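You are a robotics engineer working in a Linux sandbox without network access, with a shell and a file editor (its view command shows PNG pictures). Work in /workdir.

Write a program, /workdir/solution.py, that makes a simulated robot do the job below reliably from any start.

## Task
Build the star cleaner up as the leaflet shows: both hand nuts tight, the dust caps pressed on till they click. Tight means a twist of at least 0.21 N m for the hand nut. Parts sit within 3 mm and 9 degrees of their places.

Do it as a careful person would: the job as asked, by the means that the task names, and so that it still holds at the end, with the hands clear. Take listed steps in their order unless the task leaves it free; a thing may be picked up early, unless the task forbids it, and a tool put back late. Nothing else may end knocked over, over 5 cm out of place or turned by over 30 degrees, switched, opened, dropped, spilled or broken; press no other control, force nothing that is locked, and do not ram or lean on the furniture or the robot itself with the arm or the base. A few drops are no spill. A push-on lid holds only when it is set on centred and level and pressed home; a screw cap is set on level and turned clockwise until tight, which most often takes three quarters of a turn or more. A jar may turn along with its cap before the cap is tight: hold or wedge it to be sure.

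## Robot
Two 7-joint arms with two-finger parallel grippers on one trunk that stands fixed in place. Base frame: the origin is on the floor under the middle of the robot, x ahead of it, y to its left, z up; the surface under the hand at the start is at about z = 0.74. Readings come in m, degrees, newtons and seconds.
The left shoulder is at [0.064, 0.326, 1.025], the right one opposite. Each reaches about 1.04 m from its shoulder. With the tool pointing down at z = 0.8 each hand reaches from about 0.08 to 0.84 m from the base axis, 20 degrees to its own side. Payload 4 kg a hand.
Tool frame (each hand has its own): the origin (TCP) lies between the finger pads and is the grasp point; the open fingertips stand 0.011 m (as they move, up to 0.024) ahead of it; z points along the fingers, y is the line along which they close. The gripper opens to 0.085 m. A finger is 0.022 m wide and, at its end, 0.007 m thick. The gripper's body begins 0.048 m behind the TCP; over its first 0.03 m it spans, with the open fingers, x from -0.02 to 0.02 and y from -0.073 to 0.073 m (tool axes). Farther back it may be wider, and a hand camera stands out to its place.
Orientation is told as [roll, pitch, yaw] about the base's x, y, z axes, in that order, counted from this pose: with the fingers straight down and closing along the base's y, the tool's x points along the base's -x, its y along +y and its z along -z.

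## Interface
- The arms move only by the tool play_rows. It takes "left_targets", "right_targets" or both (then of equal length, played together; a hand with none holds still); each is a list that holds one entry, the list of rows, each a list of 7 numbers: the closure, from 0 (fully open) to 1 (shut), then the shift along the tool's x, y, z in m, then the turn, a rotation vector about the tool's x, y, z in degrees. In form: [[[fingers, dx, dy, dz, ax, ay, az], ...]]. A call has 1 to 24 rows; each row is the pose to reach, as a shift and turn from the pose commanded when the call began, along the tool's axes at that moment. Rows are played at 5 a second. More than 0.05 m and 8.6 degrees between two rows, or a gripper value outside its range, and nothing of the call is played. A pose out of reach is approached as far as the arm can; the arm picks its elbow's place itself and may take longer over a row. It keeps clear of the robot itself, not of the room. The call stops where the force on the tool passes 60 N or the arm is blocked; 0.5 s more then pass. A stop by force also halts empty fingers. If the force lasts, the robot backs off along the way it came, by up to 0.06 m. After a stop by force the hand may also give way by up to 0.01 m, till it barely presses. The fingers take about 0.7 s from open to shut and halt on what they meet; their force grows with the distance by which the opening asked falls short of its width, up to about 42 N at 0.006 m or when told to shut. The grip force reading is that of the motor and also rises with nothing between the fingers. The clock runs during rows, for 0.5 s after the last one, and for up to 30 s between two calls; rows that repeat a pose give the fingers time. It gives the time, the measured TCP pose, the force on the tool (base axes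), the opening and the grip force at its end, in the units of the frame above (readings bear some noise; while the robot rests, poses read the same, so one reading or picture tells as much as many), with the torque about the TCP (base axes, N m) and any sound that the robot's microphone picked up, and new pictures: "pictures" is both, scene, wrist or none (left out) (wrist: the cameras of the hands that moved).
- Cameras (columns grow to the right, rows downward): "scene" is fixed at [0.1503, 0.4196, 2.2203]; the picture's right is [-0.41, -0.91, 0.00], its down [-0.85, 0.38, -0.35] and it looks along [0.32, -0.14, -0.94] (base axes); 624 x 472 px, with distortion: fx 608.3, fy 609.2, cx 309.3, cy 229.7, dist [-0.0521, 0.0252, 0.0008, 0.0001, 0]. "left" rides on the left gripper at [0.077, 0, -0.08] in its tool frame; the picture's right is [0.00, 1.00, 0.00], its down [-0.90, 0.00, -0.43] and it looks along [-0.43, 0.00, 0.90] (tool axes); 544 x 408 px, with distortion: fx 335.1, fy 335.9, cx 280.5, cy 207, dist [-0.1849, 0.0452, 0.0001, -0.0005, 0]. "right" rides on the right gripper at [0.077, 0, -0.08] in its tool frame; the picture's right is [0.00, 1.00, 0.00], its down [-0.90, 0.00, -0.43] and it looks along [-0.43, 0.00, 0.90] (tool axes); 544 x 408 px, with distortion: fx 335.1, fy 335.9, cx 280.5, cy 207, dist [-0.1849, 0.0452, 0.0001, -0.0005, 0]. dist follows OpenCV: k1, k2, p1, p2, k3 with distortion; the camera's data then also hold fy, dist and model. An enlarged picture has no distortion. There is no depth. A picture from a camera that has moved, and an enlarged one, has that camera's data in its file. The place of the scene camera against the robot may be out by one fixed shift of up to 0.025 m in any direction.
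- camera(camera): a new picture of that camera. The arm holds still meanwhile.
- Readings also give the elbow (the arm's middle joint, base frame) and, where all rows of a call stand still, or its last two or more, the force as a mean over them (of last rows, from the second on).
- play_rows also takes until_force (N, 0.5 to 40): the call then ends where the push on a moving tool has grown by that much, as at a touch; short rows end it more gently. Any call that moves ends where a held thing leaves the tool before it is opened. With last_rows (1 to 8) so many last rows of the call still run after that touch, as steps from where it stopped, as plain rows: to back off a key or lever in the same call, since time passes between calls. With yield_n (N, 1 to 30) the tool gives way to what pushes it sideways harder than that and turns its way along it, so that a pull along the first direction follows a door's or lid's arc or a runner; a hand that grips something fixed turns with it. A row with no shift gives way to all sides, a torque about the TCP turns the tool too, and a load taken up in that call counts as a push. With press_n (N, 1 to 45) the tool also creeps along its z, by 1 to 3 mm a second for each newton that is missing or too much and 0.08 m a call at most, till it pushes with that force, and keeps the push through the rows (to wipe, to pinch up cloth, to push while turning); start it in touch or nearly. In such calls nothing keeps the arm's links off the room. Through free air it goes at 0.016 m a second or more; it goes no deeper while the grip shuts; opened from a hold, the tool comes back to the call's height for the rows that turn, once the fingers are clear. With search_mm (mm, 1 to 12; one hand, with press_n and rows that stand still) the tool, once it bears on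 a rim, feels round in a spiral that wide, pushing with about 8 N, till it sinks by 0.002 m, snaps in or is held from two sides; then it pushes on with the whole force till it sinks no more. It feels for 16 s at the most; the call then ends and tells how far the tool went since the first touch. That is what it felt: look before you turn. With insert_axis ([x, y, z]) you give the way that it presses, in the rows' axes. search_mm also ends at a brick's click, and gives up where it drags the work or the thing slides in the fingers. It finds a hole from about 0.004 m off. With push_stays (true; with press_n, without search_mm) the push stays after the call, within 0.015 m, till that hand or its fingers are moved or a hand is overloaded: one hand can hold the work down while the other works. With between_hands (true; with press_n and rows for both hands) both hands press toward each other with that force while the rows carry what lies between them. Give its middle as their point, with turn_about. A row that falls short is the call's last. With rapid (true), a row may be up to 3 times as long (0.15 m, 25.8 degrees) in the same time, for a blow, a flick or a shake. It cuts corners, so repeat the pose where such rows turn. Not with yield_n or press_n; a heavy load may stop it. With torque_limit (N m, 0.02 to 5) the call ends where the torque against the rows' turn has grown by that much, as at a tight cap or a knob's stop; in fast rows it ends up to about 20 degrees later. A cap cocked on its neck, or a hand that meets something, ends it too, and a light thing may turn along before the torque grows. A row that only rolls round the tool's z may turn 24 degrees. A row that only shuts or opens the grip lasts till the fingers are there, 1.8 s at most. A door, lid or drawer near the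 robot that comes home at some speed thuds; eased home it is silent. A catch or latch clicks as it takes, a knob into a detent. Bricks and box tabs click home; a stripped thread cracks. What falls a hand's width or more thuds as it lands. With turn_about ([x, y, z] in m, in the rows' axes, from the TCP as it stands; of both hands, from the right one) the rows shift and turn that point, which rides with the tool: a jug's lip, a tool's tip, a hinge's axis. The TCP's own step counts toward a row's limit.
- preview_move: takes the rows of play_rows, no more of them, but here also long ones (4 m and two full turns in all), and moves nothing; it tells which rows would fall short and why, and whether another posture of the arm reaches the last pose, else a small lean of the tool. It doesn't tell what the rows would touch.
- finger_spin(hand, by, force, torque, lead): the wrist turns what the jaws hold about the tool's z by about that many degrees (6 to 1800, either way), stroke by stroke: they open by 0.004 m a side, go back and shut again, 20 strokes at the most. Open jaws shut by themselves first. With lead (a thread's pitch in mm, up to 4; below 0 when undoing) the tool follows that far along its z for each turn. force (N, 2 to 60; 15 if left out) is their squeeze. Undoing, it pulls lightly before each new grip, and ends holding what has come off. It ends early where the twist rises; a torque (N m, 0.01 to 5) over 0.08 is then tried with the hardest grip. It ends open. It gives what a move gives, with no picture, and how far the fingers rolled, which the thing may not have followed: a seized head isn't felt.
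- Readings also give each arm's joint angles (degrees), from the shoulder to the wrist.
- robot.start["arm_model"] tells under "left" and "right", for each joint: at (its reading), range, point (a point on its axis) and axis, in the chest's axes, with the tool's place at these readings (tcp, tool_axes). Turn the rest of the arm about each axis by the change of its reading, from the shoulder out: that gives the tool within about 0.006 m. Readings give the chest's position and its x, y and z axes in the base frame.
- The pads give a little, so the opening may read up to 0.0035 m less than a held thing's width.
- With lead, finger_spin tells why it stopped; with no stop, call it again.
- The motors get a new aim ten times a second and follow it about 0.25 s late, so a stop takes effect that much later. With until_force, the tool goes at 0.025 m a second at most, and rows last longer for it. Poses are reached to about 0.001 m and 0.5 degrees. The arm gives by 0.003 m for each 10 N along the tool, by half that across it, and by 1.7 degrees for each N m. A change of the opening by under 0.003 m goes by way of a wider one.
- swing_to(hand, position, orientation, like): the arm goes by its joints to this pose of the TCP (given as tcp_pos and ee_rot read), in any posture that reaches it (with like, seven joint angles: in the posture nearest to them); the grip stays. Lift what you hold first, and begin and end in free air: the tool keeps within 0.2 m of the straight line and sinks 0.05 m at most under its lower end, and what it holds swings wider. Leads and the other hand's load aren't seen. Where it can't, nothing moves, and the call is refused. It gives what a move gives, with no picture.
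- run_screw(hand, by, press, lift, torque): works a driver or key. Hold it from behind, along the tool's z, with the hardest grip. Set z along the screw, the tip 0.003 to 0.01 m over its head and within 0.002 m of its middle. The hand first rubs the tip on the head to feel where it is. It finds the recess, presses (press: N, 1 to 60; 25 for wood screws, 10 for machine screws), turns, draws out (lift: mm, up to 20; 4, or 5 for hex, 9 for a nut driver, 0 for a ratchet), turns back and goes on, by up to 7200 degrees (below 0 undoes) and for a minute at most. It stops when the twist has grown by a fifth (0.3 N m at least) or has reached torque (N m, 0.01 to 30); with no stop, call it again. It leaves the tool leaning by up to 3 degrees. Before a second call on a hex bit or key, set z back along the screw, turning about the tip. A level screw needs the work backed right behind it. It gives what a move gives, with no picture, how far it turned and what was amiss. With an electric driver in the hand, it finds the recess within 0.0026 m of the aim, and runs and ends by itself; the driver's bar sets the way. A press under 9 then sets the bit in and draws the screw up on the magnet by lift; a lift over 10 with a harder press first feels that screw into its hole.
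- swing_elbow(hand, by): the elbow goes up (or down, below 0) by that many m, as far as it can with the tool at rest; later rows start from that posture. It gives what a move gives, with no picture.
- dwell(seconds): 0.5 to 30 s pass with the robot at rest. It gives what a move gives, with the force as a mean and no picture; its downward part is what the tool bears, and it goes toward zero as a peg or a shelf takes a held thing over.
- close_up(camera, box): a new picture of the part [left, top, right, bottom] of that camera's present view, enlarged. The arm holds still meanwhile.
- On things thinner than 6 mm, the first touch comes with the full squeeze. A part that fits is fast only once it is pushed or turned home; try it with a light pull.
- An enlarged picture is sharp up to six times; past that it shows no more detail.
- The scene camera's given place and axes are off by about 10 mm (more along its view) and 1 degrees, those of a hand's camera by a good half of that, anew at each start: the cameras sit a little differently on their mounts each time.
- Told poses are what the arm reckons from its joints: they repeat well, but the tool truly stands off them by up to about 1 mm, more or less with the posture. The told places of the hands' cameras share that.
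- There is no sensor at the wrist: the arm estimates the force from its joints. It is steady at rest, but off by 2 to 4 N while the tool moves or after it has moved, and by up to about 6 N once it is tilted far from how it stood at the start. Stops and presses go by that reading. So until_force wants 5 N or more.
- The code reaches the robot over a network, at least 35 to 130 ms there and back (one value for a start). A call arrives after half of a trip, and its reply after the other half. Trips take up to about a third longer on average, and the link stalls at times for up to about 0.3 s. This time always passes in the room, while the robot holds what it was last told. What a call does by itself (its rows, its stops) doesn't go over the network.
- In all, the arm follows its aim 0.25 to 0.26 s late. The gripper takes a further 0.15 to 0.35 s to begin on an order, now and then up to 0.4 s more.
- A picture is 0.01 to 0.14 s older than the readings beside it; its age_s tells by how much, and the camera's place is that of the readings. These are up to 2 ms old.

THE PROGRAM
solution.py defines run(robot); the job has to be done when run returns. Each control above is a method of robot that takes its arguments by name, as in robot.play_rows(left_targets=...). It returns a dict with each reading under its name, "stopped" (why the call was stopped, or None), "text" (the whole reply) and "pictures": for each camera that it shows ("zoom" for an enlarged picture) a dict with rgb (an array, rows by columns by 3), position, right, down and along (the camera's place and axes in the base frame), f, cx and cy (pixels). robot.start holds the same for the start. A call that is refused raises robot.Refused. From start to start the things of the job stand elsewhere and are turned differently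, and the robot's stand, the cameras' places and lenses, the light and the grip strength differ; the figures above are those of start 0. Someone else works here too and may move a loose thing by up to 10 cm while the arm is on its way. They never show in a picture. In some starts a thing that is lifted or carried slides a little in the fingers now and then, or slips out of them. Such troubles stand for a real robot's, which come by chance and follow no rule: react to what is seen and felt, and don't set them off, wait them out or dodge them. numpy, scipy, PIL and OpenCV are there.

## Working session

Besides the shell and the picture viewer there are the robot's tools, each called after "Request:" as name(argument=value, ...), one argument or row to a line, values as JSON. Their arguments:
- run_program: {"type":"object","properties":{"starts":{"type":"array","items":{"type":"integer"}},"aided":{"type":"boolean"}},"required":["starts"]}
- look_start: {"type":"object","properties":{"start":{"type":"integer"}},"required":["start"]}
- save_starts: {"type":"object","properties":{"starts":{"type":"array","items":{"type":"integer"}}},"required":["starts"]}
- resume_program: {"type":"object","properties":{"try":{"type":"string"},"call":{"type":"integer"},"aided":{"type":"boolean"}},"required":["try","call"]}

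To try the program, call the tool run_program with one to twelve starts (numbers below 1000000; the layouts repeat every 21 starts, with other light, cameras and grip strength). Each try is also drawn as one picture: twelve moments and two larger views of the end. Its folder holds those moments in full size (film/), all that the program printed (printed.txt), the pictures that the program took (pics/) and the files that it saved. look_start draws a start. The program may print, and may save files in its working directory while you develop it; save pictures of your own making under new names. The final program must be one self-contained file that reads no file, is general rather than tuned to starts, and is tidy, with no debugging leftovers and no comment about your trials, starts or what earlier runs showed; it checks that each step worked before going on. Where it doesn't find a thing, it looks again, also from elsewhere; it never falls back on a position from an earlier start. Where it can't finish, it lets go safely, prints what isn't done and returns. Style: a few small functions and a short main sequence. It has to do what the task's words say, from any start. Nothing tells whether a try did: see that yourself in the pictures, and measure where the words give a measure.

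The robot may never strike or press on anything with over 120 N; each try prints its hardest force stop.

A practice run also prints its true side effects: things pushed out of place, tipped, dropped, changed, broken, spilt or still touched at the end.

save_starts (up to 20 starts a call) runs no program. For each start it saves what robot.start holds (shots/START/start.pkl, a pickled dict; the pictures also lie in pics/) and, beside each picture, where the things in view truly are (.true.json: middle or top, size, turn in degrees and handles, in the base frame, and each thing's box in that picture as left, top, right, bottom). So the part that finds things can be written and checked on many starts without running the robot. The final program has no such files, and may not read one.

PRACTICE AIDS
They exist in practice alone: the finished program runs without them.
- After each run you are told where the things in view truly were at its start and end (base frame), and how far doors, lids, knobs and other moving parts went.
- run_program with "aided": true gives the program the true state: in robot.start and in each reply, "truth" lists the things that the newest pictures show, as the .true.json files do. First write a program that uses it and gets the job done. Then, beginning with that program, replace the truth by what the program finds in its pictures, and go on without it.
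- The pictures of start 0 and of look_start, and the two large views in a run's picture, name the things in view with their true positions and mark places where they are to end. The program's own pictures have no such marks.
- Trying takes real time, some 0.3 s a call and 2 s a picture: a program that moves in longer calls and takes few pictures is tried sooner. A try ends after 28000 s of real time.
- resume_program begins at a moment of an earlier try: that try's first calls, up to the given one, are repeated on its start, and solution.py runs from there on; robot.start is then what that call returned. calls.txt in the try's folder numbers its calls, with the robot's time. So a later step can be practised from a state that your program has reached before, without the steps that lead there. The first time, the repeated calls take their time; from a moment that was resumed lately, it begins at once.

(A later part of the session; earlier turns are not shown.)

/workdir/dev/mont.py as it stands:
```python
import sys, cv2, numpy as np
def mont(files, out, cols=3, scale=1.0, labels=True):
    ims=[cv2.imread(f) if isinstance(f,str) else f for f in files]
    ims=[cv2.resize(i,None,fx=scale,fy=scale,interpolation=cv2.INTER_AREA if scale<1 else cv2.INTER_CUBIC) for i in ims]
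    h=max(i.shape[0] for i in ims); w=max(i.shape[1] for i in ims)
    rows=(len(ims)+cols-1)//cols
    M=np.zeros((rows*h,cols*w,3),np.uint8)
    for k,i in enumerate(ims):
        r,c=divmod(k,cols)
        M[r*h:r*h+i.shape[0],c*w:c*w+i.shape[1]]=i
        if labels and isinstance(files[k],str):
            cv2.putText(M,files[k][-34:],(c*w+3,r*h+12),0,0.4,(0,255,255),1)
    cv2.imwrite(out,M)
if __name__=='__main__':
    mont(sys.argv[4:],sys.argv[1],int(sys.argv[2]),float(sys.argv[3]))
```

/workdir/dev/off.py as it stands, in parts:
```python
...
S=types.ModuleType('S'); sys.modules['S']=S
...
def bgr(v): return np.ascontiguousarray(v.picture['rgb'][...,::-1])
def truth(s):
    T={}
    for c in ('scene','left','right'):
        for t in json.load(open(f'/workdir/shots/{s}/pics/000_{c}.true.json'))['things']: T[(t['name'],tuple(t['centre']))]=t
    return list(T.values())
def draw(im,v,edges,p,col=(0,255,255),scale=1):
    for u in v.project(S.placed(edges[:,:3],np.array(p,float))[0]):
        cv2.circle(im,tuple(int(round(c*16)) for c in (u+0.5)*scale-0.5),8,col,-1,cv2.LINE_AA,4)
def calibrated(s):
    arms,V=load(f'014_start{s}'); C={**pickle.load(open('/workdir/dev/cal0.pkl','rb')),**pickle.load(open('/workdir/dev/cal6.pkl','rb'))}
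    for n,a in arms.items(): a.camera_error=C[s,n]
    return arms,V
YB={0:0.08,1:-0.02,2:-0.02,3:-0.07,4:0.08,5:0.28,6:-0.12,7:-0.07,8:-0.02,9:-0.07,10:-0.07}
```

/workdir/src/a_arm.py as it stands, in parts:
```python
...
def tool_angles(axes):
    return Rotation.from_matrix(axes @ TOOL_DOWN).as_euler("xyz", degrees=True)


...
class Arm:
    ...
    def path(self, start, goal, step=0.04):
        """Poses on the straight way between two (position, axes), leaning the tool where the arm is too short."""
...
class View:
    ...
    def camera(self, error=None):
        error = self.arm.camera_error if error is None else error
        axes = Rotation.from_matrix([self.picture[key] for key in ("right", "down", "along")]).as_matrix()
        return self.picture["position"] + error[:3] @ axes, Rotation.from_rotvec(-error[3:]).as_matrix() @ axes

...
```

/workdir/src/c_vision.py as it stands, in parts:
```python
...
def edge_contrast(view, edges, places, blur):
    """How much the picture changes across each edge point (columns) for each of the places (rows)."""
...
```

```bash
cd /workdir; cat dev/off.py dev/rec.py dev/last.sh; ls dev; ls runs; cat solution.py | tail -70
```

```text
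"""offline helpers: load the program's parts and recorded views"""
import glob, pickle, sys, json, re, numpy as np, cv2, types
sys.path.insert(0,'/workdir/dev')
from mont import mont
np.set_printoptions(precision=4,suppress=True,linewidth=170)
S=types.ModuleType('S'); sys.modules['S']=S
exec(compile(''.join(open(f).read() for f in sorted(glob.glob('/workdir/src/*.py'))),'solution','exec'),S.__dict__)
class FakeRobot:
    def __init__(s): s.start=pickle.load(open('/workdir/shots/1/start.pkl','rb'))
def load(run):
    d=glob.glob(f'/workdir/runs/{run}')[0]; r=FakeRobot()
    arms={n:S.Arm(r,n,s) for n,s in (('left',1),('right',-1))}; V=[]
    for f in sorted(glob.glob(d+'/view*.pkl')):
        p=pickle.load(open(f,'rb')); a=arms[p['arm']]
        v=S.View(a,p['picture']); v.tool=p['tool']; v.width=p['width']; v.rec=p; V.append(v)
    return arms,V
def bgr(v): return np.ascontiguousarray(v.picture['rgb'][...,::-1])
def truth(s):
    T={}
    for c in ('scene','left','right'):
        for t in json.load(open(f'/workdir/shots/{s}/pics/000_{c}.true.json'))['things']: T[(t['name'],tuple(t['centre']))]=t
    return list(T.values())
def draw(im,v,edges,p,col=(0,255,255),scale=1):
    for u in v.project(S.placed(edges[:,:3],np.array(p,float))[0]):
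        cv2.circle(im,tuple(int(round(c*16)) for c in (u+0.5)*scale-0.5),8,col,-1,cv2.LINE_AA,4)
def calibrated(s):
    arms,V=load(f'014_start{s}'); C={**pickle.load(open('/workdir/dev/cal0.pkl','rb')),**pickle.load(open('/workdir/dev/cal6.pkl','rb'))}
    for n,a in arms.items(): a.camera_error=C[s,n]
    return arms,V
YB={0:0.08,1:-0.02,2:-0.02,3:-0.07,4:0.08,5:0.28,6:-0.12,7:-0.07,8:-0.02,9:-0.07,10:-0.07}


import pickle, time
SHOTS = []
_look = Arm.look
def _rec(self, box=None):
    v = _look(self, box)
    SHOTS.append(dict(arm=self.name, picture=v.picture, tool=v.tool, width=v.width, error=self.camera_error.copy(), t=self.reply['t'], box=box))
    pickle.dump(SHOTS[-1], open('view%03d.pkl' % (len(SHOTS) - 1), 'wb'))
    return v
Arm.look = _rec
#!/bin/bash
# montage of the pictures of a run: last.sh run cols scale [from] [count]
cd /workdir; R=$(ls -d runs/$1*|tail -1); python3 dev/mont.py dev/m1.png $2 $3 $(ls $R/pics/*.png | grep -v /000_ | tail -n +${4:-1} | head -${5:-24})
a.txt
b.txt
cal0.pkl
cal6.pkl
corr004.npy
det0.pkl
det6.pkl
geo.py
kin.py
last.sh
lib0.py
m1.png
m2.png
m3.png
mont.py
o0.png
o1.png
o10.png
o2.png
o3.png
o4.png
o5.png
o6.png
o7.png
o8.png
o9.png
off.py
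rec.py
summ.py
t1.py
t2.py
t3.py
t4.py
t5.py
t6.py
t7.py
t8.py
t9.py
tri.py
002_start0
003_start0
004_start0
005_start0
006_start0
007_start0
008_start0
009_start0
010_start0
011_start0
012_start0
013_start0
014_start0
014_start1
014_start10
014_start2
014_start3
014_start4
014_start5
014_start6
014_start7
014_start8
014_start9
    def camera(self, error=None):
        error = self.arm.camera_error if error is None else error
        axes = Rotation.from_matrix([self.picture[key] for key in ("right", "down", "along")]).as_matrix()
        return self.picture["position"] + error[:3] @ axes, Rotation.from_rotvec(-error[3:]).as_matrix() @ axes

    def project(self, points, error=None):
        origin, axes = self.camera(error)
        local = (points - origin) @ axes.T
        x, y = (np.clip(local[..., k] / np.maximum(local[..., 2], 1e-3), -1.5, 1.5) for k in (0, 1))
        k1, k2, p1, p2, k3 = self.picture.get("dist", np.zeros(5))
        r = x * x + y * y
        gain = 1 + r * (k1 + r * (k2 + r * k3))
        fx, fy = self.picture["f"], self.picture.get("fy", self.picture["f"])
        return np.stack([self.picture["cx"] - 0.5 + fx * (x * gain + 2 * p1 * x * y + p2 * (r + 2 * x * x)),
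                         self.picture["cy"] - 0.5 + fy * (y * gain + 2 * p2 * x * y + p1 * (r + 2 * y * y))], -1)

    def sample(self, image, points):
        """The image's values where a 2D array of points shows; zero outside the picture."""
        return cv2.remap(image, self.project(points).astype(np.float32), None, cv2.INTER_LINEAR)


import pickle, time
SHOTS = []
_look = Arm.look
def _rec(self, box=None):
    v = _look(self, box)
    SHOTS.append(dict(arm=self.name, picture=v.picture, tool=v.tool, width=v.width, error=self.camera_error.copy(), t=self.reply['t'], box=box))
    pickle.dump(SHOTS[-1], open('view%03d.pkl' % (len(SHOTS) - 1), 'wb'))
    return v
Arm.look = _rec
def run(robot):
    arms=[Arm(robot,'left',1),Arm(robot,'right',-1)]
    for a in arms:
        a.unfold(); print(a.reading('joint angles'))
    def view(a,x,y,lean=25,z=1.15):
        p=np.array([x,y,z]); R=tool_axes([0,lean,a.easy_yaw(p)]); ok=a.move(p-R@[0.077,0,-0.08],R)
        print(a.name,x,round(y,3),ok,a.reading('tcp_pos'),a.reading('ee_rot'),a.reading('joint angles'),a.reply['t'])
        return a.look()
    G=[]
    for a in arms:
        v=view(a,0.45,0.2*a.side); a.move(a.home,tool_axes([0,0,a.easy_yaw(a.home)]))
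        X,Y=np.meshgrid(np.arange(0.3,0.95,0.002),np.arange(-0.8,0.8,0.002),indexing='ij')
        o=v.sample(v.rgb/np.median(v.rgb[:250].reshape(-1,3),0).astype('f4'),np.stack([X,Y,0*X+0.78],-1))
        m=(o[...,1]>1.3*o[...,0])&(o[...,1]>1.05*o[...,2])&(o[...,1]>0.3)&(abs(X-0.67)<0.08)
        G.append((m.sum(),np.median(Y[m]) if m.any() else 0))
    print(G)
    yb={0:0.08,1:-0.02,2:-0.01,3:-0.066,4:0.06,5:0.28,6:-0.13,7:-0.08,8:-0.017,9:-0.078,10:-0.073}
    import json
    yb=min(G,key=lambda g:abs(g[0]-5500))[1]
    for a in arms:
        ys=[yb+d for d in (-0.36,-0.12,0.12,0.36) if (yb+d)*a.side>0]
        for x,yy in ((0.38,ys),(0.70,ys[::-1])):
            for y in yy: view(a,x,y)
        rings=[t['centre'] for t in robot.camera(camera='scene')['truth'] if t['name']=='spacer ring' and t['centre'][0]<0.6] or [[0.5,0.1*a.side,0]]
        c=min(rings,key=lambda c:np.hypot(c[0]-0.45,c[1]-0.2*a.side))
        a.move(np.array([c[0],c[1],1.0]),tool_axes([0,0,a.easy_yaw(c)]))
        for d,z in ((-90,0.95),(-90,0.83),(0,0.88),(90,0.83),(90,0.95)):
            ok=a.move(np.array([c[0],c[1],z]),tool_axes([0,0,a.easy_yaw(c)+d])); a.look(); print('cal',ok,a.reading('joint angles'))
        a.move(a.position+[0,0,0.03])
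        for dy in (-0.1,-0.033,0.033,0.1):
            R=tool_axes([0,0,180-90*a.side]); p=np.array([0.6745,yb+dy,0.95])
            if a.reaches(p-[0,0,0.04],R):
                ok=a.move(p-R@[0.077,0,0],R); a.look([180,0,380,150]); print('pin',dy,ok,a.reading('joint angles'))
        a.look()
        a.move(a.home,tool_axes([0,0,a.easy_yaw(a.home)]))
    for a in arms:
        R=tool_axes([0,0,180-90*a.side])
        for z in (0.95,0.92,0.9):
            ok=a.move(np.array([0.6745,0,z+0.1]),R) if 0 else None
    print(a.reply['t'])
```

View /workdir/start0/pics/000_scene.png

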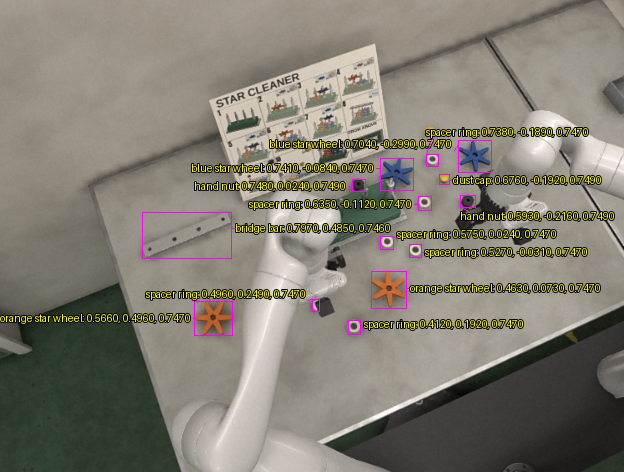

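```bash
cd /workdir; cat dev/summ.py; python3 dev/summ.py | cut -c1-400 | head -120; cat dev/t9.py
```

```text
import json,pickle,glob,numpy as np
for s in range(11):
    d=pickle.load(open(f'shots/{s}/start.pkl','rb'))
    T={}
    for c in ('scene','left','right'):
        for t in json.load(open(f'shots/{s}/pics/000_{c}.true.json'))['things']:
            T[(t['name'],tuple(t['centre']))]=t
    print('== start',s,'L',d['left_tcp_pos'],d['left_ee_rot'],'R',d['right_tcp_pos'],d['right_ee_rot'],'chest',d['chest position'])
    print('  LJ',d['left_joint angles'],'RJ',d['right_joint angles'])
    for c in ('scene','left','right'):
        p=d['pictures'][c]; print('  ',c,p['rgb'].shape,{k:(np.round(v,3).tolist() if k!='model' else v) for k,v in p.items() if k in('position','f','cx','cy','dist','model')})
    names=sorted(set(k[0] for k in T))
    for n in names:
        print('   ',n,[ (*k[1][:2],) +((t['yaw'],) if n=='bridge bar' else ()) for k,t in T.items() if k[0]==n], set(tuple(t['size']) for k,t in T.items() if k[0]==n), set(t['foot_top_z'][0] for k,t in T.items() if k[0]==n))
== start 0 L [0.4621, 0.2873, 1.0983] [0.0, -0.1, 0.1] R [0.4492, -0.1005, 1.0577] [0.0, 0.0, -0.1] chest [0.0001, -0.0, 1.025]
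  LJ [133.0, -37.1, 85.5, 84.3, 37.4, 97.2, 136.8] RJ [15.6, 21.3, -22.0, 79.6, 7.9, 80.6, 142.4]
   scene (472, 624, 3) {'position': [0.15, 0.42, 2.22], 'f': 608.3, 'cx': 309.3, 'cy': 229.7, 'dist': [-0.052, 0.025, 0.001, 0.0, 0.0], 'model': 'radial'}
   left (408, 544, 3) {'position': [0.385, 0.287, 1.178], 'f': 335.1, 'cx': 280.5, 'cy': 207.0, 'dist': [-0.185, 0.045, 0.0, -0.0, 0.0], 'model': 'radial'}
   right (408, 544, 3) {'position': [0.371, -0.101, 1.138], 'f': 335.1, 'cx': 280.5, 'cy': 207.0, 'dist': [-0.185, 0.045, 0.0, -0.0, 0.0], 'model': 'radial'}
    blue star wheel [(0.704, -0.299), (0.741, -0.084), (0.57, -0.341)] {(0.092, 0.082, 0.014)} {0.74}
    bridge bar [(0.797, 0.485, -89.0)] {(0.232, 0.032, 0.012)} {0.74}
    dust cap [(0.676, -0.192)] {(0.022, 0.022, 0.018)} {0.74}
    hand nut [(0.748, 0.024), (0.593, -0.216)] {(0.032, 0.032, 0.019)} {0.74}
    orange star wheel [(0.463, 0.073), (0.628, 0.305), (0.566, 0.496)] {(0.092, 0.082, 0.014)} {0.74}
    spacer ring [(0.635, -0.112), (0.496, 0.249), (0.412, 0.192), (0.575, 0.024), (0.738, -0.189), (0.527, -0.031)] {(0.03, 0.03, 0.014)} {0.74}
== start 1 L [0.4121, 0.2029, 1.148] [0.3, -0.1, -0.2] R [0.4242, -0.1775, 1.0704] [0.1, -0.1, 0.0] chest [0.0001, 0.0001, 1.0247]
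  LJ [-13.2, 11.8, -42.4, 77.7, 8.2, 93.5, 152.0] RJ [-15.8, 18.3, -52.4, 87.6, 14.5, 81.2, 142.6]
   scene (472, 624, 3) {'position': [0.376, -0.279, 1.848], 'f': 447.9, 'cx': 309.3, 'cy': 229.7, 'dist': [-0.052, 0.025, 0.001, 0.0, 0.0], 'model': 'radial'}
   left (408, 544, 3) {'position': [0.335, 0.203, 1.228], 'f': 335.1, 'cx': 280.5, 'cy': 207.0, 'dist': [-0.185, 0.045, 0.0, -0.0, 0.0], 'model': 'radial'}
   right (408, 544, 3) {'position': [0.346, -0.177, 1.15], 'f': 335.1, 'cx': 280.5, 'cy': 207.0, 'dist': [-0.185, 0.045, 0.0, -0.0, 0.0], 'model': 'radial'}
    blue star wheel [(0.421, -0.107), (0.571, -0.226), (0.7, -0.307)] {(0.092, 0.082, 0.014)} {0.74}
    bridge bar [(0.882, 0.324, 109.0)] {(0.232, 0.032, 0.012)} {0.74}
    dust cap [(0.792, -0.346)] {(0.022, 0.022, 0.018)} {0.74}
    hand nut [(0.768, -0.168), (0.519, -0.367)] {(0.032, 0.032, 0.019)} {0.74}
    orange star wheel [(0.442, 0.197), (0.608, 0.192), (0.636, 0.327)] {(0.092, 0.082, 0.014)} {0.74}
    spacer ring [(0.553, 0.089), (0.787, -0.047), (0.518, -0.075), (0.573, 0.028), (0.409, 0.04), (0.453, -0.274)] {(0.03, 0.03, 0.014)} {0.74}
== start 2 L [0.4224, 0.1802, 1.0798] [0.0, 0.0, 0.0] R [0.4098, -0.2086, 1.0866] [0.0, 0.0, 0.1] chest [-0.0001, 0.0002, 1.0248]
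  LJ [-3.9, 14.0, -33.9, 86.8, 7.8, 81.7, 149.6] RJ [-21.7, 13.4, -51.3, 89.0, 10.5, 82.6, 149.9]
   scene (472, 624, 3) {'position': [0.333, -0.215, 1.924], 'f': 486.5, 'cx': 309.3, 'cy': 229.7, 'dist': [-0.052, 0.025, 0.001, 0.0, 0.0], 'model': 'radial'}
   left (408, 544, 3) {'position': [0.345, 0.18, 1.16], 'f': 335.1, 'cx': 280.5, 'cy': 207.0, 'dist': [-0.185, 0.045, 0.0, -0.0, 0.0], 'model': 'radial'}
   right (408, 544, 3) {'position': [0.333, -0.208, 1.166], 'f': 335.1, 'cx': 280.5, 'cy': 207.0, 'dist': [-0.185, 0.045, 0.0, -0.0, 0.0], 'model': 'radial'}
    blue star wheel [(0.509, -0.286), (0.634, -0.22), (0.65, -0.499)] {(0.092, 0.082, 0.014)} {0.74}
    bridge bar [(0.789, 0.374, -114.0)] {(0.232, 0.032, 0.012)} {0.74}
    dust cap [(0.776, -0.504)] {(0.022, 0.022, 0.018)} {0.74}
    hand nut [(0.863, -0.325), (0.628, -0.311)] {(0.032, 0.032, 0.019)} {0.74}
    orange star wheel [(0.538, 0.097), (0.384, 0.079), (0.549, 0.264)] {(0.092, 0.082, 0.014)} {0.74}
    spacer ring [(0.536, -0.014), (0.413, -0.011), (0.368, 0.217), (0.408, -0.115), (0.728, -0.214), (0.782, 0.023)] {(0.03, 0.03, 0.014)} {0.74}
== start 3 L [0.4368, 0.1429, 1.0712] [0.0, 0.0, 0.0] R [0.4664, -0.2792, 1.0467] [0.0, 0.0, 0.0] chest [0.0002, 0.0001, 1.025]
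  LJ [1.4, 18.6, -35.0, 83.0, 10.6, 81.7, 143.5] RJ [-39.4, 32.3, -76.4, 88.1, 31.5, 84.4, 141.9]
   scene (472, 624, 3) {'position': [0.349, -0.028, 1.888], 'f': 543.5, 'cx': 309.3, 'cy': 229.7, 'dist': [-0.052, 0.025, 0.001, 0.0, 0.0], 'model': 'radial'}
   left (408, 544, 3) {'position': [0.36, 0.143, 1.151], 'f': 335.1, 'cx': 280.5, 'cy': 207.0, 'dist': [-0.185, 0.045, 0.0, -0.0, 0.0], 'model': 'radial'}
   right (408, 544, 3) {'position': [0.39, -0.28, 1.127], 'f': 335.1, 'cx': 280.5, 'cy': 207.0, 'dist': [-0.185, 0.045, 0.0, -0.0, 0.0], 'model': 'radial'}
    blue star wheel [(0.581, -0.419), (0.333, -0.269), (0.718, -0.352)] {(0.092, 0.082, 0.014)} {0.74}
    bridge bar [(0.792, 0.253, -50.0)] {(0.232, 0.032, 0.012)} {0.74}
    dust cap [(0.687, -0.482)] {(0.022, 0.022, 0.018)} {0.74}
    hand nut [(0.592, -0.064), (0.794, -0.492)] {(0.032, 0.032, 0.019)} {0.74}
    orange star wheel [(0.49, 0.161), (0.451, 0.005), (0.605, 0.328)] {(0.092, 0.082, 0.014)} {0.74}
    spacer ring [(0.567, -0.18), (0.706, 0.104), (0.773, -0.08), (0.397, -0.146), (0.549, -0.12), (0.538, 0.052)] {(0.03, 0.03, 0.014)} {0.74}
== start 4 L [0.4118, 0.2039, 1.1128] [0.0, -0.1, 0.0] R [0.3708, -0.0596, 1.1318] [0.0, 0.0, 0.2] chest [0.0, 0.0001, 1.0248]
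  LJ [-27.5, 16.8, -63.6, 83.9, 15.1, 88.4, 144.5] RJ [39.4, 13.5, -2.0, 75.2, 0.5, 91.3, 138.9]
   scene (472, 624, 3) {'position': [0.15, -0.556, 1.549], 'f': 565.2, 'cx': 309.3, 'cy': 229.7, 'dist': [-0.052, 0.025, 0.001, 0.0, 0.0], 'model': 'radial'}
   left (408, 544, 3) {'position': [0.335, 0.204, 1.193], 'f': 335.1, 'cx': 280.5, 'cy': 207.0, 'dist': [-0.185, 0.045, 0.0, -0.0, 0.0], 'model': 'radial'}
   right (408, 544, 3) {'position': [0.293, -0.06, 1.212], 'f': 335.1, 'cx': 280.5, 'cy': 207.0, 'dist': [-0.185, 0.045, 0.0, -0.0, 0.0], 'model': 'radial'}
    blue star wheel [(0.448, -0.116), (0.602, -0.155), (0.597, -0.285)] {(0.092, 0.082, 0.014)} {0.74}
    bridge bar [(0.717, 0.404, -114.0)] {(0.232, 0.032, 0.012)} {0.74}
    dust cap [(0.853, -0.205)] {(0.022, 0.022, 0.018)} {0.74}
    hand nut [(0.494, -0.239), (0.857, -0.305)] {(0.032, 0.032, 0.019)} {0.74}
    orange star wheel [(0.506, 0.405), (0.897, 0.374), (0.484, 0.195)] {(0.092, 0.082, 0.014)} {0.74}
    spacer ring [(0.517, 0.096), (0.587, 0.207), (0.614, 0.277), (0.722, 0.254), (0.415, 0.039), (0.546, -0.039)] {(0.03, 0.03, 0.014)} {0.74}
== start 5 L [0.4011, 0.5142, 1.1539] [0.0, 0.0, 0.0] R [0.3764, -0.005, 1.0257] [0.0, 0.0, 0.0] chest [-0.0001, -0.0, 1.0248]
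  LJ [-1.5, 10.7, 34.8, 76.3, -6.2, 94.8, -144.6] RJ [44.6, 20.9, -1.4, 84.3, 0.5, 74.7, 133.9]
   scene (472, 624, 3) {'position': [0.319, 0.305, 1.898], 'f': 591.6, 'cx': 309.3, 'cy': 229.7, 'dist': [-0.052, 0.025, 0.001, 0.0, 0.0], 'model': 'radial'}
   left (408, 544, 3) {'position': [0.324, 0.514, 1.234], 'f': 335.1, 'cx': 280.5, 'cy': 207.0, 'dist': [-0.185, 0.045, 0.0, -0.0, 0.0], 'model': 'radial'}
   right (408, 544, 3) {'position': [0.299, -0.004, 1.106], 'f': 335.1, 'cx': 280.5, 'cy': 207.0, 'dist': [-0.185, 0.045, 0.0, -0.0, 0.0], 'model': 'radial'}
    blue star wheel [(0.41, 0.048), (0.544, 0.138), (0.637, -0.187)] {(0.092, 0.082, 0.014)} {0.74}
    bridge bar [(0.788, 0.627, -3.0)] {(0.232, 0.032, 0.012)} {0.74}
    dust cap [(0.761, -0.116)] {(0.022, 0.022, 0.018)} {0.74}
    hand nut [(0.687, 0.008), (0.76, 0.147)] {(0.032, 0.032, 0.019)} {0.74}
    orange star wheel [(0.511, 0.49), (0.68, 0.462), (0.58, 0.699)] {(0.092, 0.082, 0.014)} {0.74}
    spacer ring [(0.505, 0.252), (0.438, 0.377), (0.597, -0.066), (0.564, 0.251), (0.765, 0.309), (0.544, 0.405)] {(0.03, 0.03, 0.014)} {0.74}
== start 6 L [0.4397, 0.134, 1.0819] [0.0, 0.1, 0.1] R [0.4712, -0.2712, 1.0467] [0.0, 0.0, 0.0] chest [0.0, -0.0, 1.0247]
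  LJ [2.5, 19.5, -35.8, 80.0, 11.3, 84.1, 142.1] RJ [-37.3, 32.6, -75.3, 87.1, 31.6, 84.5, 141.2]
   scene (472, 624, 3) {'position': [0.203, -0.33, 2.151], 'f': 608.3, 'cx': 309.3, 'cy': 229.7, 'dist': [-0.052, 0.025, 0.001, 0.0, 0.0], 'model': 'radial'}
   left (408, 544, 3) {'position': [0.363, 0.134, 1.162], 'f': 335.1, 'cx': 280.5, 'cy': 207.0, 'dist': [-0.185, 0.045, 0.0, -0.0, 0.0], 'model': 'radial'}
   right (408, 544, 3) {'position': [0.393, -0.271, 1.127], 'f': 335.1, 'cx': 280.5, 'cy': 207.0, 'dist': [-0.185, 0.045, 0.0, -0.0, 0.0], 'model': 'radial'}
    blue star wheel [(0.541, -0.08), (0.648, -0.334), (0.328, -0.31)] {(0.092, 0.082, 0.014)} {0.74}
    bridge bar [(0.762, 0.137, 77.0)] {(0.232, 0.032, 0.012)} {0.74}
    dust cap [(0.66, -0.539)] {(0.022, 0.022, 0.018)} {0.74}
    hand nut [(0.629, -0.484), (0.742, -0.395)] {(0.032, 0.032, 0.019)} {0.74}
    orange star wheel [(0.506, 0.109), (0.641, 0.062), (0.58, 0.275)] {(0.092, 0.082, 0.014)} {0.74}
    spacer ring [(0.557, -0.262), (0.622, 0.175), (0.527, -0.183), (0.785, -0.262), (0.774, -0.105), (0.399, 0.029)] {(0.03, 0.03, 0.014)} {0.74}
== start 7 L [0.4491, 0.0989, 1.0798] [0.0, 0.0, 0.0] R [0.4101, -0.208, 1.0813] [0.0, 0.1, 0.2] chest [-0.0, -0.0002, 1.0248]
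  LJ [14.8, 21.3, -24.0, 75.8, 8.5, 84.6, 141.8] RJ [-32.9, 21.2, -72.8, 89.5, 20.2, 84.4, 139.4]
   scene (472, 624, 3) {'position': [0.035, 0.113, 2.198], 'f': 608.3, 'cx': 309.3, 'cy': 229.7, 'dist': [-0.052, 0.025, 0.001, 0.0, 0.0], 'model': 'radial'}
   left (408, 544, 3) {'position': [0.372, 0.099, 1.16], 'f': 335.1, 'cx': 280.5, 'cy': 207.0, 'dist': [-0.185, 0.045, 0.0, -0.0, 0.0], 'model': 'radial'}
   right (408, 544, 3) {'position': [0.334, -0.208, 1.161], 'f': 335.1, 'cx': 280.5, 'cy': 207.0, 'dist': [-0.185, 0.045, 0.0, -0.0, 0.0], 'model': 'radial'}
    blue star wheel [(0.355, -0.269), (0.611, -0.295), (0.524, -0.489)] {(0.092, 0.082, 0.014)} {0.74}
    bridge bar [(0.722, 0.305, 111.0)] {(0.232, 0.032, 0.012)} {0.74}
    dust cap [(0.78, -0.162)] {(0.022, 0.022, 0.018)} {0.74}
    hand nut [(0.719, -0.548), (0.747, -0.312)] {(0.032, 0.032, 0.019)} {0.74}
    orange star wheel [(0.517, 0.132), (0.662, 0.116), (0.532, 0.339)] {(0.092, 0.082, 0.014)} {0.74}
    spacer ring [(0.427, 0.034), (0.513, -0.101), (0.511, -0.042), (0.584, -0.117), (0.428, -0.025), (0.771, -0.02)] {(0.03, 0.03, 0.014)} {0.74}
== start 8 L [0.4934, 0.2277, 1.0556] [0.0, 0.0, 0.0] R [0.4141, -0.1994, 1.0814] [0.0, 0.0, 0.1] chest [-0.0001, -0.0001, 1.0247]
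  LJ [-15.7, 24.7, -44.6, 80.6, 17.3, 81.6, 151.2] RJ [-29.8, 21.4, -70.6, 88.4, 20.2, 84.5, 138.6]
   scene (472, 624, 3) {'position': [0.281, -0.05, 1.874], 'f': 483.3, 'cx': 309.3, 'cy': 229.7, 'dist': [-0.052, 0.025, 0.001, 0.0, 0.0], 'model': 'radial'}
   left (408, 544, 3) {'position': [0.416, 0.228, 1.136], 'f': 335.1, 'cx': 280.5, 'cy': 207.0, 'dist': [-0.185, 0.045, 0.0, -0.0, 0.0], 'model': 'radial'}
   right (408, 544, 3) {'position': [0.338, -0.2, 1.162], 'f': 335.1, 'cx': 280.5, 'cy': 207.0, 'dist': [-0.185, 0.045, 0.0, -0.0, 0.0], 'model': 'radial'}
    blue star wheel [(0.502, -0.392), (0.675, -0.261), (0.645, -0.41)] {(0.092, 0.082, 0.014)} {0.74}
    bridge bar [(0.767, 0.298, -89.0)] {(0.232, 0.032, 0.012)} {0.74}
    dust cap [(0.774, -0.243)] {(0.022, 0.022, 0.018)} {0.74}
    hand nut [(0.56, 0.005), (0.913, -0.315)] {(0.032, 0.032, 0.019)} {0.74}
    orange star wheel [(0.491, 0.17), (0.638, 0.282), (0.516, 0.332)] {(0.092, 0.082, 0.014)} {0.74}
    spacer ring [(0.387, -0.182), (0.381, -0.097), (0.512, -0.089), (0.579, -0.201), (0.454, -0.045), (0.585, 0.106)] {(0.03, 0.03, 0.014)} {0.74}
== start 9 L [0.4491, 0.0989, 1.1171] [0.0, 0.0, 0.1] R [0.3875, -0.2473, 1.1429] [0.1, -0.1, 0.0] chest [0.0002, -0.0001, 1.0246]
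  LJ [16.5, 20.8, -22.2, 69.4, 7.7, 91.2, 142.8] RJ [-48.2, 25.2, -95.0, 84.0, 25.4, 97.5, 136.2]
   scene (472, 624, 3) {'position': [0.158, -0.82, 2.011], 'f': 563.9, 'cx': 309.3, 'cy': 229.7, 'dist': [-0.052, 0.025, 0.001, 0.0, 0.0], 'model': 'radial'}
   left (408, 544, 3) {'position': [0.372, 0.098, 1.197], 'f': 335.1, 'cx': 280.5, 'cy': 207.0, 'dist': [-0.185, 0.045, 0.0, -0.0, 0.0], 'model': 'radial'}
   right (408, 544, 3) {'position': [0.31, -0.248, 1.223], 'f': 335.1, 'cx': 280.5, 'cy': 207.0, 'dist': [-0.185, 0.045, 0.0, -0.0, 0.0], 'model': 'radial'}
    blue star wheel [(0.554, -0.186), (0.714, -0.267), (0.503, -0.507)] {(0.092, 0.082, 0.014)} {0.74}
    bridge bar [(0.9, 0.286, -104.0)] {(0.232, 0.032, 0.012)} {0.74}
    dust cap [(0.751, -0.124)] {(0.022, 0.022, 0.018)} {0.74}
    hand nut [(0.69, -0.377), (0.627, -0.458)] {(0.032, 0.032, 0.019)} {0.74}
    orange star wheel [(0.532, 0.169), (0.709, 0.123), (0.465, 0.288)] {(0.092, 0.082, 0.014)} {0.74}
    spacer ring [(0.772, 0.003), (0.557, 0.019), (0.559, -0.098), (0.342, 0.119), (0.429, -0.097), (0.49, -0.034)] {(0.03, 0.03, 0.014)} {0.74}
== start 10 L [0.4469, 0.1088, 1.0967] [0.0, 0.0, 0.0] R [0.419, -0.1887, 1.1266] [0.0, -0.1, 0.0] chest [-0.0001, -0.0, 1.0248]
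  LJ [12.9, 20.2, -25.3, 74.4, 8.5, 87.2, 142.8] RJ [-16.3, 15.3, -50.8, 79.6, 11.9, 90.5, 146.6]
   scene (472, 624, 3) {'position': [0.269, -0.045, 1.922], 'f': 541.2, 'cx': 309.3, 'cy': 229.7, 'dist': [-0.052, 0.025, 0.001, 0.0, 0.0], 'model': 'radial'}
   left (408, 544, 3) {'position': [0.37, 0.109, 1.177], 'f': 335.1, 'cx': 280.5, 'cy': 207.0, 'dist': [-0.185, 0.045, 0.0, -0.0, 0.0], 'model': 'radial'}
   right (408, 544, 3) {'position': [0.342, -0.19, 1.206], 'f': 335.1, 'cx': 280.5, 'cy': 207.0, 'dist': [-0.185, 0.045, 0.0, -0.0, 0.0], 'model': 'radial'}
    blue star wheel [(0.547, -0.33), (0.549, -0.196), (0.625, -0.526)] {(0.092, 0.082, 0.014)} {0.74}
    bridge bar [(0.812, 0.338, 72.0)] {(0.232, 0.032, 0.012)} {0.74}
    dust cap [(0.669, -0.245)] {(0.022, 0.022, 0.018)} {0.74}
    hand nut [(0.83, -0.281), (0.708, -0.347)] {(0.032, 0.032, 0.019)} {0.74}
    orange star wheel [(0.451, 0.007), (0.575, 0.142), (0.677, 0.26)] {(0.092, 0.082, 0.014)} {0.74}
import sys,time; sys.path.insert(0,'dev')
from off import *
for s in range(11):
    for t in truth(s):
        if 'leaf' in t['name']: print(s,t)
ims=[]
for s in range(11):
    arms,V=calibrated(s)
    v=min([v for v in V if v.tool[0][2]>1 and v.tool[0][0]>0.6],key=lambda v:abs(v.tool[0][1]-YB[s]))
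    X,Y=np.meshgrid(np.arange(1.05,0.7,-0.001),np.arange(0.3,-0.3,-0.001)+YB[s],indexing='ij')
    im=v.sample(bgr(v),np.stack([X,Y,0*X+0.741],-1)); 
    for x in (0.8,0.85): cv2.line(im,(0,int((1.05-x)*1000)),(20,int((1.05-x)*1000)),(0,255,255))
    ims.append(im)
mont(ims,'dev/m1.png',3,1)
```

```bash
cd /workdir; cat > dev/t10.py <<'E'
import sys; sys.path.insert(0,'dev')
from off import *
ims=[]
for s in (0,6,9,5):
    arms,V=calibrated(s)
    v=min([v for v in V if v.tool[0][2]>1 and v.tool[0][0]>0.6],key=lambda v:abs(v.tool[0][1]-YB[s]))
    print(s,v.camera()[0],S.tool_angles(v.tool[1]))
    ims.append(bgr(v))
mont(ims,'dev/m1.png',2,1.3)
for s in range(11):
    for t in truth(s):
        if 'leaf' in t['name']: print(s,t)
E
python3 dev/t10.py; grep -h -i leaflet runs/*/*.txt | head -5; ls runs/014_start0 | head -40
```

```text
0 [ 0.7033 -0.0049  1.1504] [   0.    25.1 -152.9]
6 [ 0.6975 -0.0334  1.1503] [   0.1   25.  -155.1]
9 [0.7038 0.0123 1.1551] [ -0.2  24.8 154. ]
5 [0.6972 0.1619 1.157 ] [ -0.1  25.1 165.6]
calls.txt
film
film.png
pics
printed.txt
solution.py
view000.pkl
view001.pkl
view002.pkl
view003.pkl
view004.pkl
view005.pkl
view006.pkl
view007.pkl
view008.pkl
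view009.pkl
view010.pkl
view011.pkl
view012.pkl
view013.pkl
view014.pkl
view015.pkl
view016.pkl
view017.pkl
view018.pkl
view019.pkl
view020.pkl
view021.pkl
view022.pkl
view023.pkl
view024.pkl
view025.pkl
```

View /workdir/dev/m1.png

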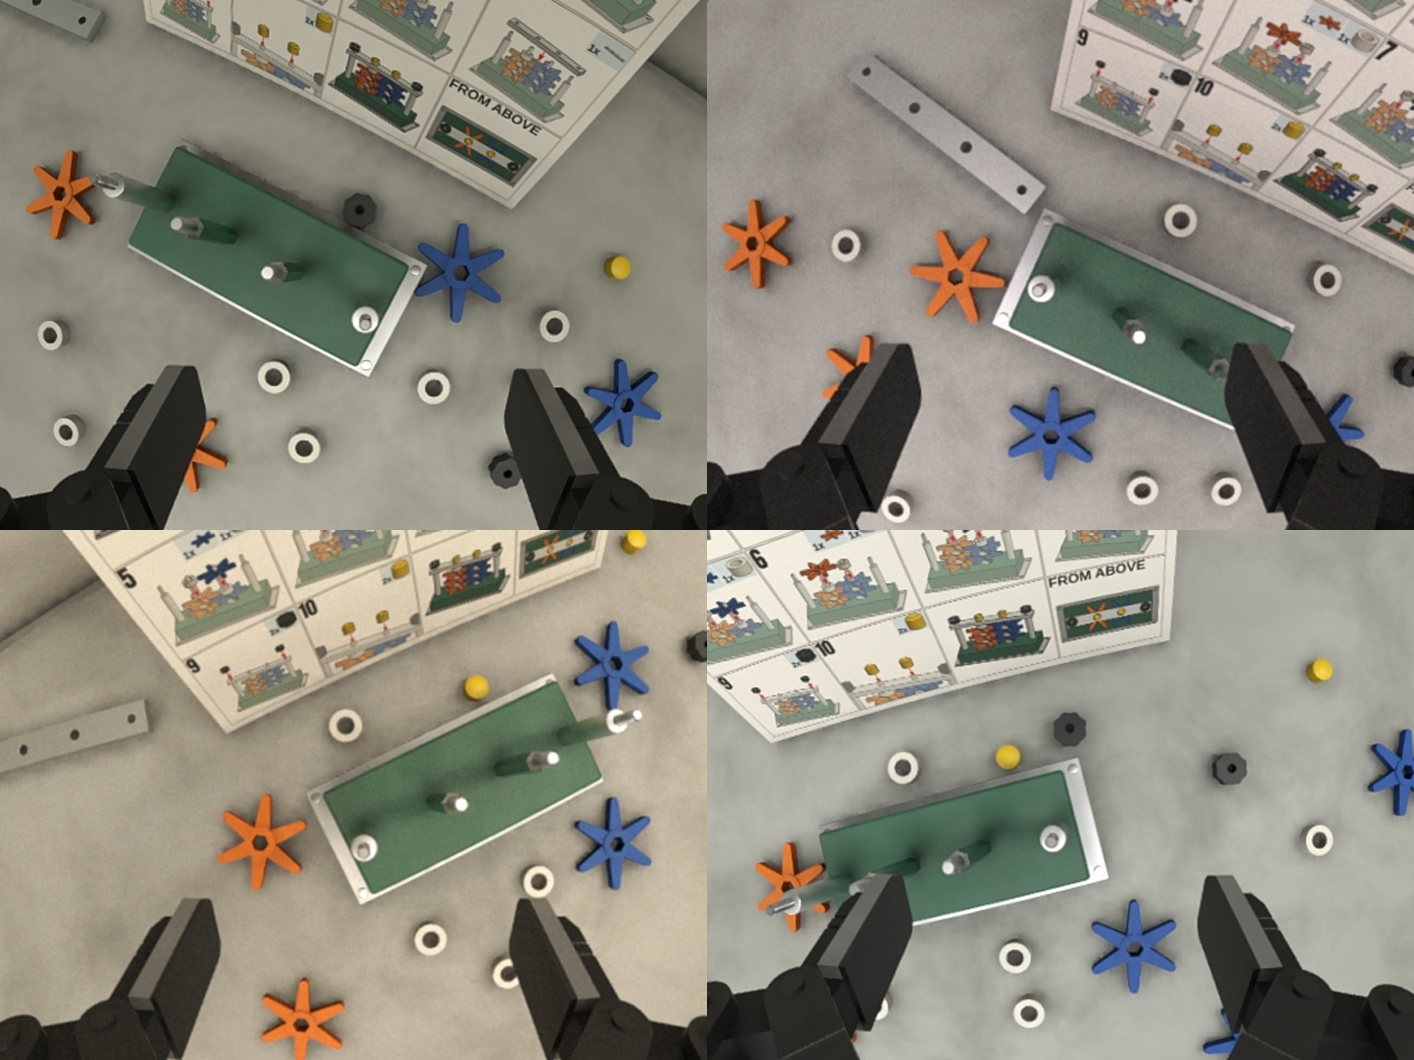

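```bash
cd /workdir; cat > dev/t10.py <<'E'
import sys; sys.path.insert(0,'dev')
from off import *
def edges(slope,half=0.21,L=0.29,z0=0.002):
    c,s=np.cos(np.radians(slope)),np.sin(np.radians(slope))
    return S.rim(np.array([(L*c,half),(0,half),(0,-half),(L*c,-half)]),np.array([L*s,0,0,L*s])+z0,closed=False,spacing=0.005)
ims=[]
for s in range(11):
    arms,V=calibrated(s)
    vs=[v for v in V if v.tool[0][2]>1 and v.tool[0][0]>0.6]
    # brute-force start
    best=None
    for dy in (-0.03,0.03):
      for dx in (0.805,0.83):
        p,q=S.fit(vs,edges(62),np.array([dx,YB[s]+dy,0.74,0]),np.diag([0.02,0.03,0,6]),3)
        if best is None or q>best[1]: best=p,q
    R=[]
    for sl in np.arange(54,72,1.):
        p,q=S.fit(vs,edges(sl),best[0],np.diag([0.005,0.005,0,1]),2)
        c=np.hstack([S.edge_contrast(v,edges(sl),p[None],0.0005) for v in vs])
        R.append((np.sqrt(c).mean(),sl,q,p))
    R.sort(key=lambda r:-r[0]); print(s,R[0][1:],R[0][3][1]-YB[s])
    v=min(vs,key=lambda v:abs(v.tool[0][1]-YB[s])); im=bgr(v); draw(im,v,edges(R[0][1]),R[0][3],(0,0,255)); ims.append(im)
mont(ims[:6],'dev/m1.png',3,0.9)
E
time python3 dev/t10.py
```

```text
0 (np.float64(61.0), np.float64(0.9928057553956835), array([ 0.824 ,  0.1075,  0.74  , -1.3333])) 0.027499999999999997
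1 (np.float64(59.0), np.float64(0.9290953545232273), array([ 0.8322, -0.0225,  0.74  ,  0.1667])) -0.0025000000000000022
2 (np.float64(61.0), np.float64(0.9583333333333334), array([ 0.8283, -0.0204,  0.74  , -0.25  ])) -0.00041666666666666935
3 (np.float64(61.0), np.float64(0.9883177570093458), array([ 0.8213, -0.1008,  0.74  , -1.1667])) -0.030833333333333338
4 (np.float64(61.0), np.float64(0.9629629629629629), array([0.8129, 0.0633, 0.74  , 2.5833])) -0.016666666666666663
5 (np.float64(62.0), np.float64(0.9919137466307277), array([ 0.8285,  0.2404,  0.74  , -1.    ])) -0.03958333333333339
6 (np.float64(61.0), np.float64(0.9923273657289002), array([ 0.8283, -0.1608,  0.74  ,  2.0833])) -0.04083333333333333
7 (np.float64(61.0), np.float64(0.9951219512195122), array([ 0.8206, -0.0696,  0.74  ,  1.25  ])) 0.0004166666666666624
8 (np.float64(67.0), np.float64(0.8413978494623656), array([0.8167, 0.0508, 0.74  , 1.5   ])) 0.07083333333333332
9 (np.float64(61.0), np.float64(0.9931506849315068), array([ 0.8157, -0.1021,  0.74  , -0.8333])) -0.03208333333333334
10 (np.float64(61.0), np.float64(0.989821882951654), array([ 0.8061, -0.0138,  0.74  , -5.0833])) 0.056249999999999994
real	0m27.807s
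user	0m27.915s
sys	0m0.228s
```

View /workdir/dev/m1.png

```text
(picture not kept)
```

```bash
cd /workdir; for r in 010 011 012 013; do echo "== $r"; sed -n '/^def run/,$p' runs/${r}_start0/solution.py | cut -c1-220 | head -40; done; echo; grep -n -i "spin\|twist" runs/01[0-2]_start0/printed.txt | cut -c1-330 | head -20
```

```text
== 010
def run(robot):
    L=Arm(robot,'left'); Rr=Arm(robot,'right'); Rr.grip=1
    t=time.time()
    for k in range(4):
        Rr.r=robot.finger_spin(hand='right',by=1080,torque=0.3,lead=1.25); Rr.sync(); Rr.show('spin'); print([k for k in Rr.r if not k.startswith(('left','right_'))])
        print(truth(Rr,'hand nut')[-1],time.time()-t); hand(Rr)
== 011
def run(robot):
    L=Arm(robot,'left'); Rr=Arm(robot,'right'); Rr.grip=0.5
    t=time.time()
    go(Rr,[0.6745,-0.02,0.905],[0,0,113.3]); go(Rr,hold=5,tag='open')
    go(Rr,w=0,hold=5,tag='grip')
    def turn(d):
        Rr.r=robot.play_rows(right_targets=[[[1,0,0,0,0,0,d]]*6])
        tr=[t for t in robot.camera(camera='right')['truth'] if t['name']=='hand nut' and t['centre'][2]>0.8]
        print(d,Rr.get('ee_rot'),Rr.get('torque'),Rr.get('contact_force'),Rr.get('opening'),tr[0]['yaw'] if tr else None,[l for l in Rr.r['text'].split('\n') if not l.startswith(('left','right','chest','t:'))])
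    for d in [-2]*3+[-4]*4+[4]*4+[2]*14: turn(d)
== 012
def run(robot):
    L=Arm(robot,'left'); Rr=Arm(robot,'right'); Rr.grip=1
    def turn(d):
        Rr.r=robot.play_rows(right_targets=[[[1,0,0,0,0,0,d]]*2])
        T=[robot.dwell(seconds=0.5)['right_torque'][2] for k in range(3)]
        tr=[t for t in robot.camera(camera='right')['truth'] if t['name']=='hand nut' and t['centre'][2]>0.8]
        print(d,Rr.get('ee_rot'),Rr.get('torque')[2],T,Rr.get('opening'),tr[0]['yaw'] if tr else None,[l for l in Rr.r['text'].split('\n') if not l.startswith(('left','right','chest','t:'))])
    for d in [0]+[5]*12: turn(d)
    Rr.sync(); go(Rr,w=0.05,hold=3); go(Rr,Rr.p+[0,0,0.04])
    go(Rr,[0.676,-0.192,0.93],[0,0,180],w=0.04); go(Rr,[0.676,-0.192,0.83]); c=shot(Rr); zoom(Rr,c,[0.676,-0.192,0.75],100)
    go(Rr,[0.676,-0.192,0.769]); go(Rr,w=0,hold=3,tag='grip'); hand(Rr)
    go(Rr,[0.676,-0.192,0.93]); go(Rr,[0.676,-0.07,0.93]); go(Rr,[0.6745,0.0467,0.925],[0,8,90]); hand(Rr)
    go(Rr,[0.6745,0.0467,0.925],[0,3,90]); hand(Rr)
    for f in (6,10,15,20):
        go(Rr,[0.6745,0.0467,0.902],until_force=f,tag='press %d'%f); print([t for t in robot.camera(camera='right')['truth'] if t['name']=='dust cap'])
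    hand(Rr)
    go(Rr,w=0.04,hold=3); go(Rr,[0.6745,0.02,0.93],[0,8,90]); hand(Rr)
== 013
def run(robot):
    L=Arm(robot,'left'); Rr=Arm(robot,'right'); Rr.grip=1
    def cap(): print([t for t in robot.camera(camera='right')['truth'] if t['name']=='dust cap'])
    go(Rr,w=0.04,hold=3); go(Rr,[0.676,-0.192,0.80]); go(Rr,[0.676,-0.192,0.80],[0,10,180]); go(Rr,[0.676,-0.192,0.769])
    go(Rr,w=0,hold=3,tag='grip'); hand(Rr)
    go(Rr,[0.676,-0.192,0.93]); go(Rr,[0.6745,0.0467,0.925],[0,10,210]); hand(Rr); cap()
    for f in (6,8,8,8,8,8):
        go(Rr,[0.6745,0.0467,0.895],until_force=f,tag='press %d'%f); print(Rr.r['text']); cap()
    hand(Rr)
    go(Rr,[0.6745,0.0467,0.925],until_force=8,tag='pull'); cap()
    go(Rr,w=0.04,hold=3); go(Rr,[0.6745,0.0467,0.94]); hand(Rr); cap()

runs/010_start0/printed.txt:1:spin cmd [ 0.6742 -0.0201  0.911 ] is [0.6742, -0.0201, 0.911] [0.0, -0.1, 39.7] F [0.0, -1.3, -0.7] T [0.19, -0.07, 0.01] open 0.0444 0.1 J [31.4, 62.6, 22.2, 28.1, -19.7, 91.1, -161.4] ['t: 125.4', 'fingers rolled: 770.0', 'strokes: 5'] None
runs/010_start0/printed.txt:4:spin cmd [ 0.6741 -0.0204  0.9094] is [0.6741, -0.0204, 0.9094] [0.6, -0.5, 49.9] F [0.0, -1.6, -1.5] T [0.17, -0.02, -0.01] open 0.0444 0.1 J [30.3, 62.2, 18.2, 28.7, -16.8, 90.1, -151.8] ['t: 185.1', 'fingers rolled: 710.0', 'strokes: 5'] None
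runs/010_start0/printed.txt:7:spin cmd [ 0.6738 -0.0193  0.9104] is [0.6738, -0.0193, 0.9104] [-0.6, -0.3, 113.8] F [2.4, -0.2, -0.4] T [0.06, 0.41, -0.04] open 0.0444 0.0 J [29.0, 61.5, 10.4, 29.6, -9.5, 88.7, -90.1] ['t: 255.4', 'fingers rolled: 696.0', 'strokes: 6', 'stopped: the twist at the wrist rose to the torque asked fo
runs/010_start0/printed.txt:10:spin cmd [ 0.6739 -0.0193  0.9105] is [0.6739, -0.0193, 0.9105] [-0.5, -0.3, 113.3] F [0.0, -0.7, -1.0] T [0.0, -0.02, -0.03] open 0.0444 0.1 J [29.0, 61.7, 10.5, 29.1, -9.5, 89.1, -90.6] ['t: 267.4', 'fingers rolled: 1.0', 'strokes: 2', 'stopped: the twist at the wrist rose to the torque asked for
```

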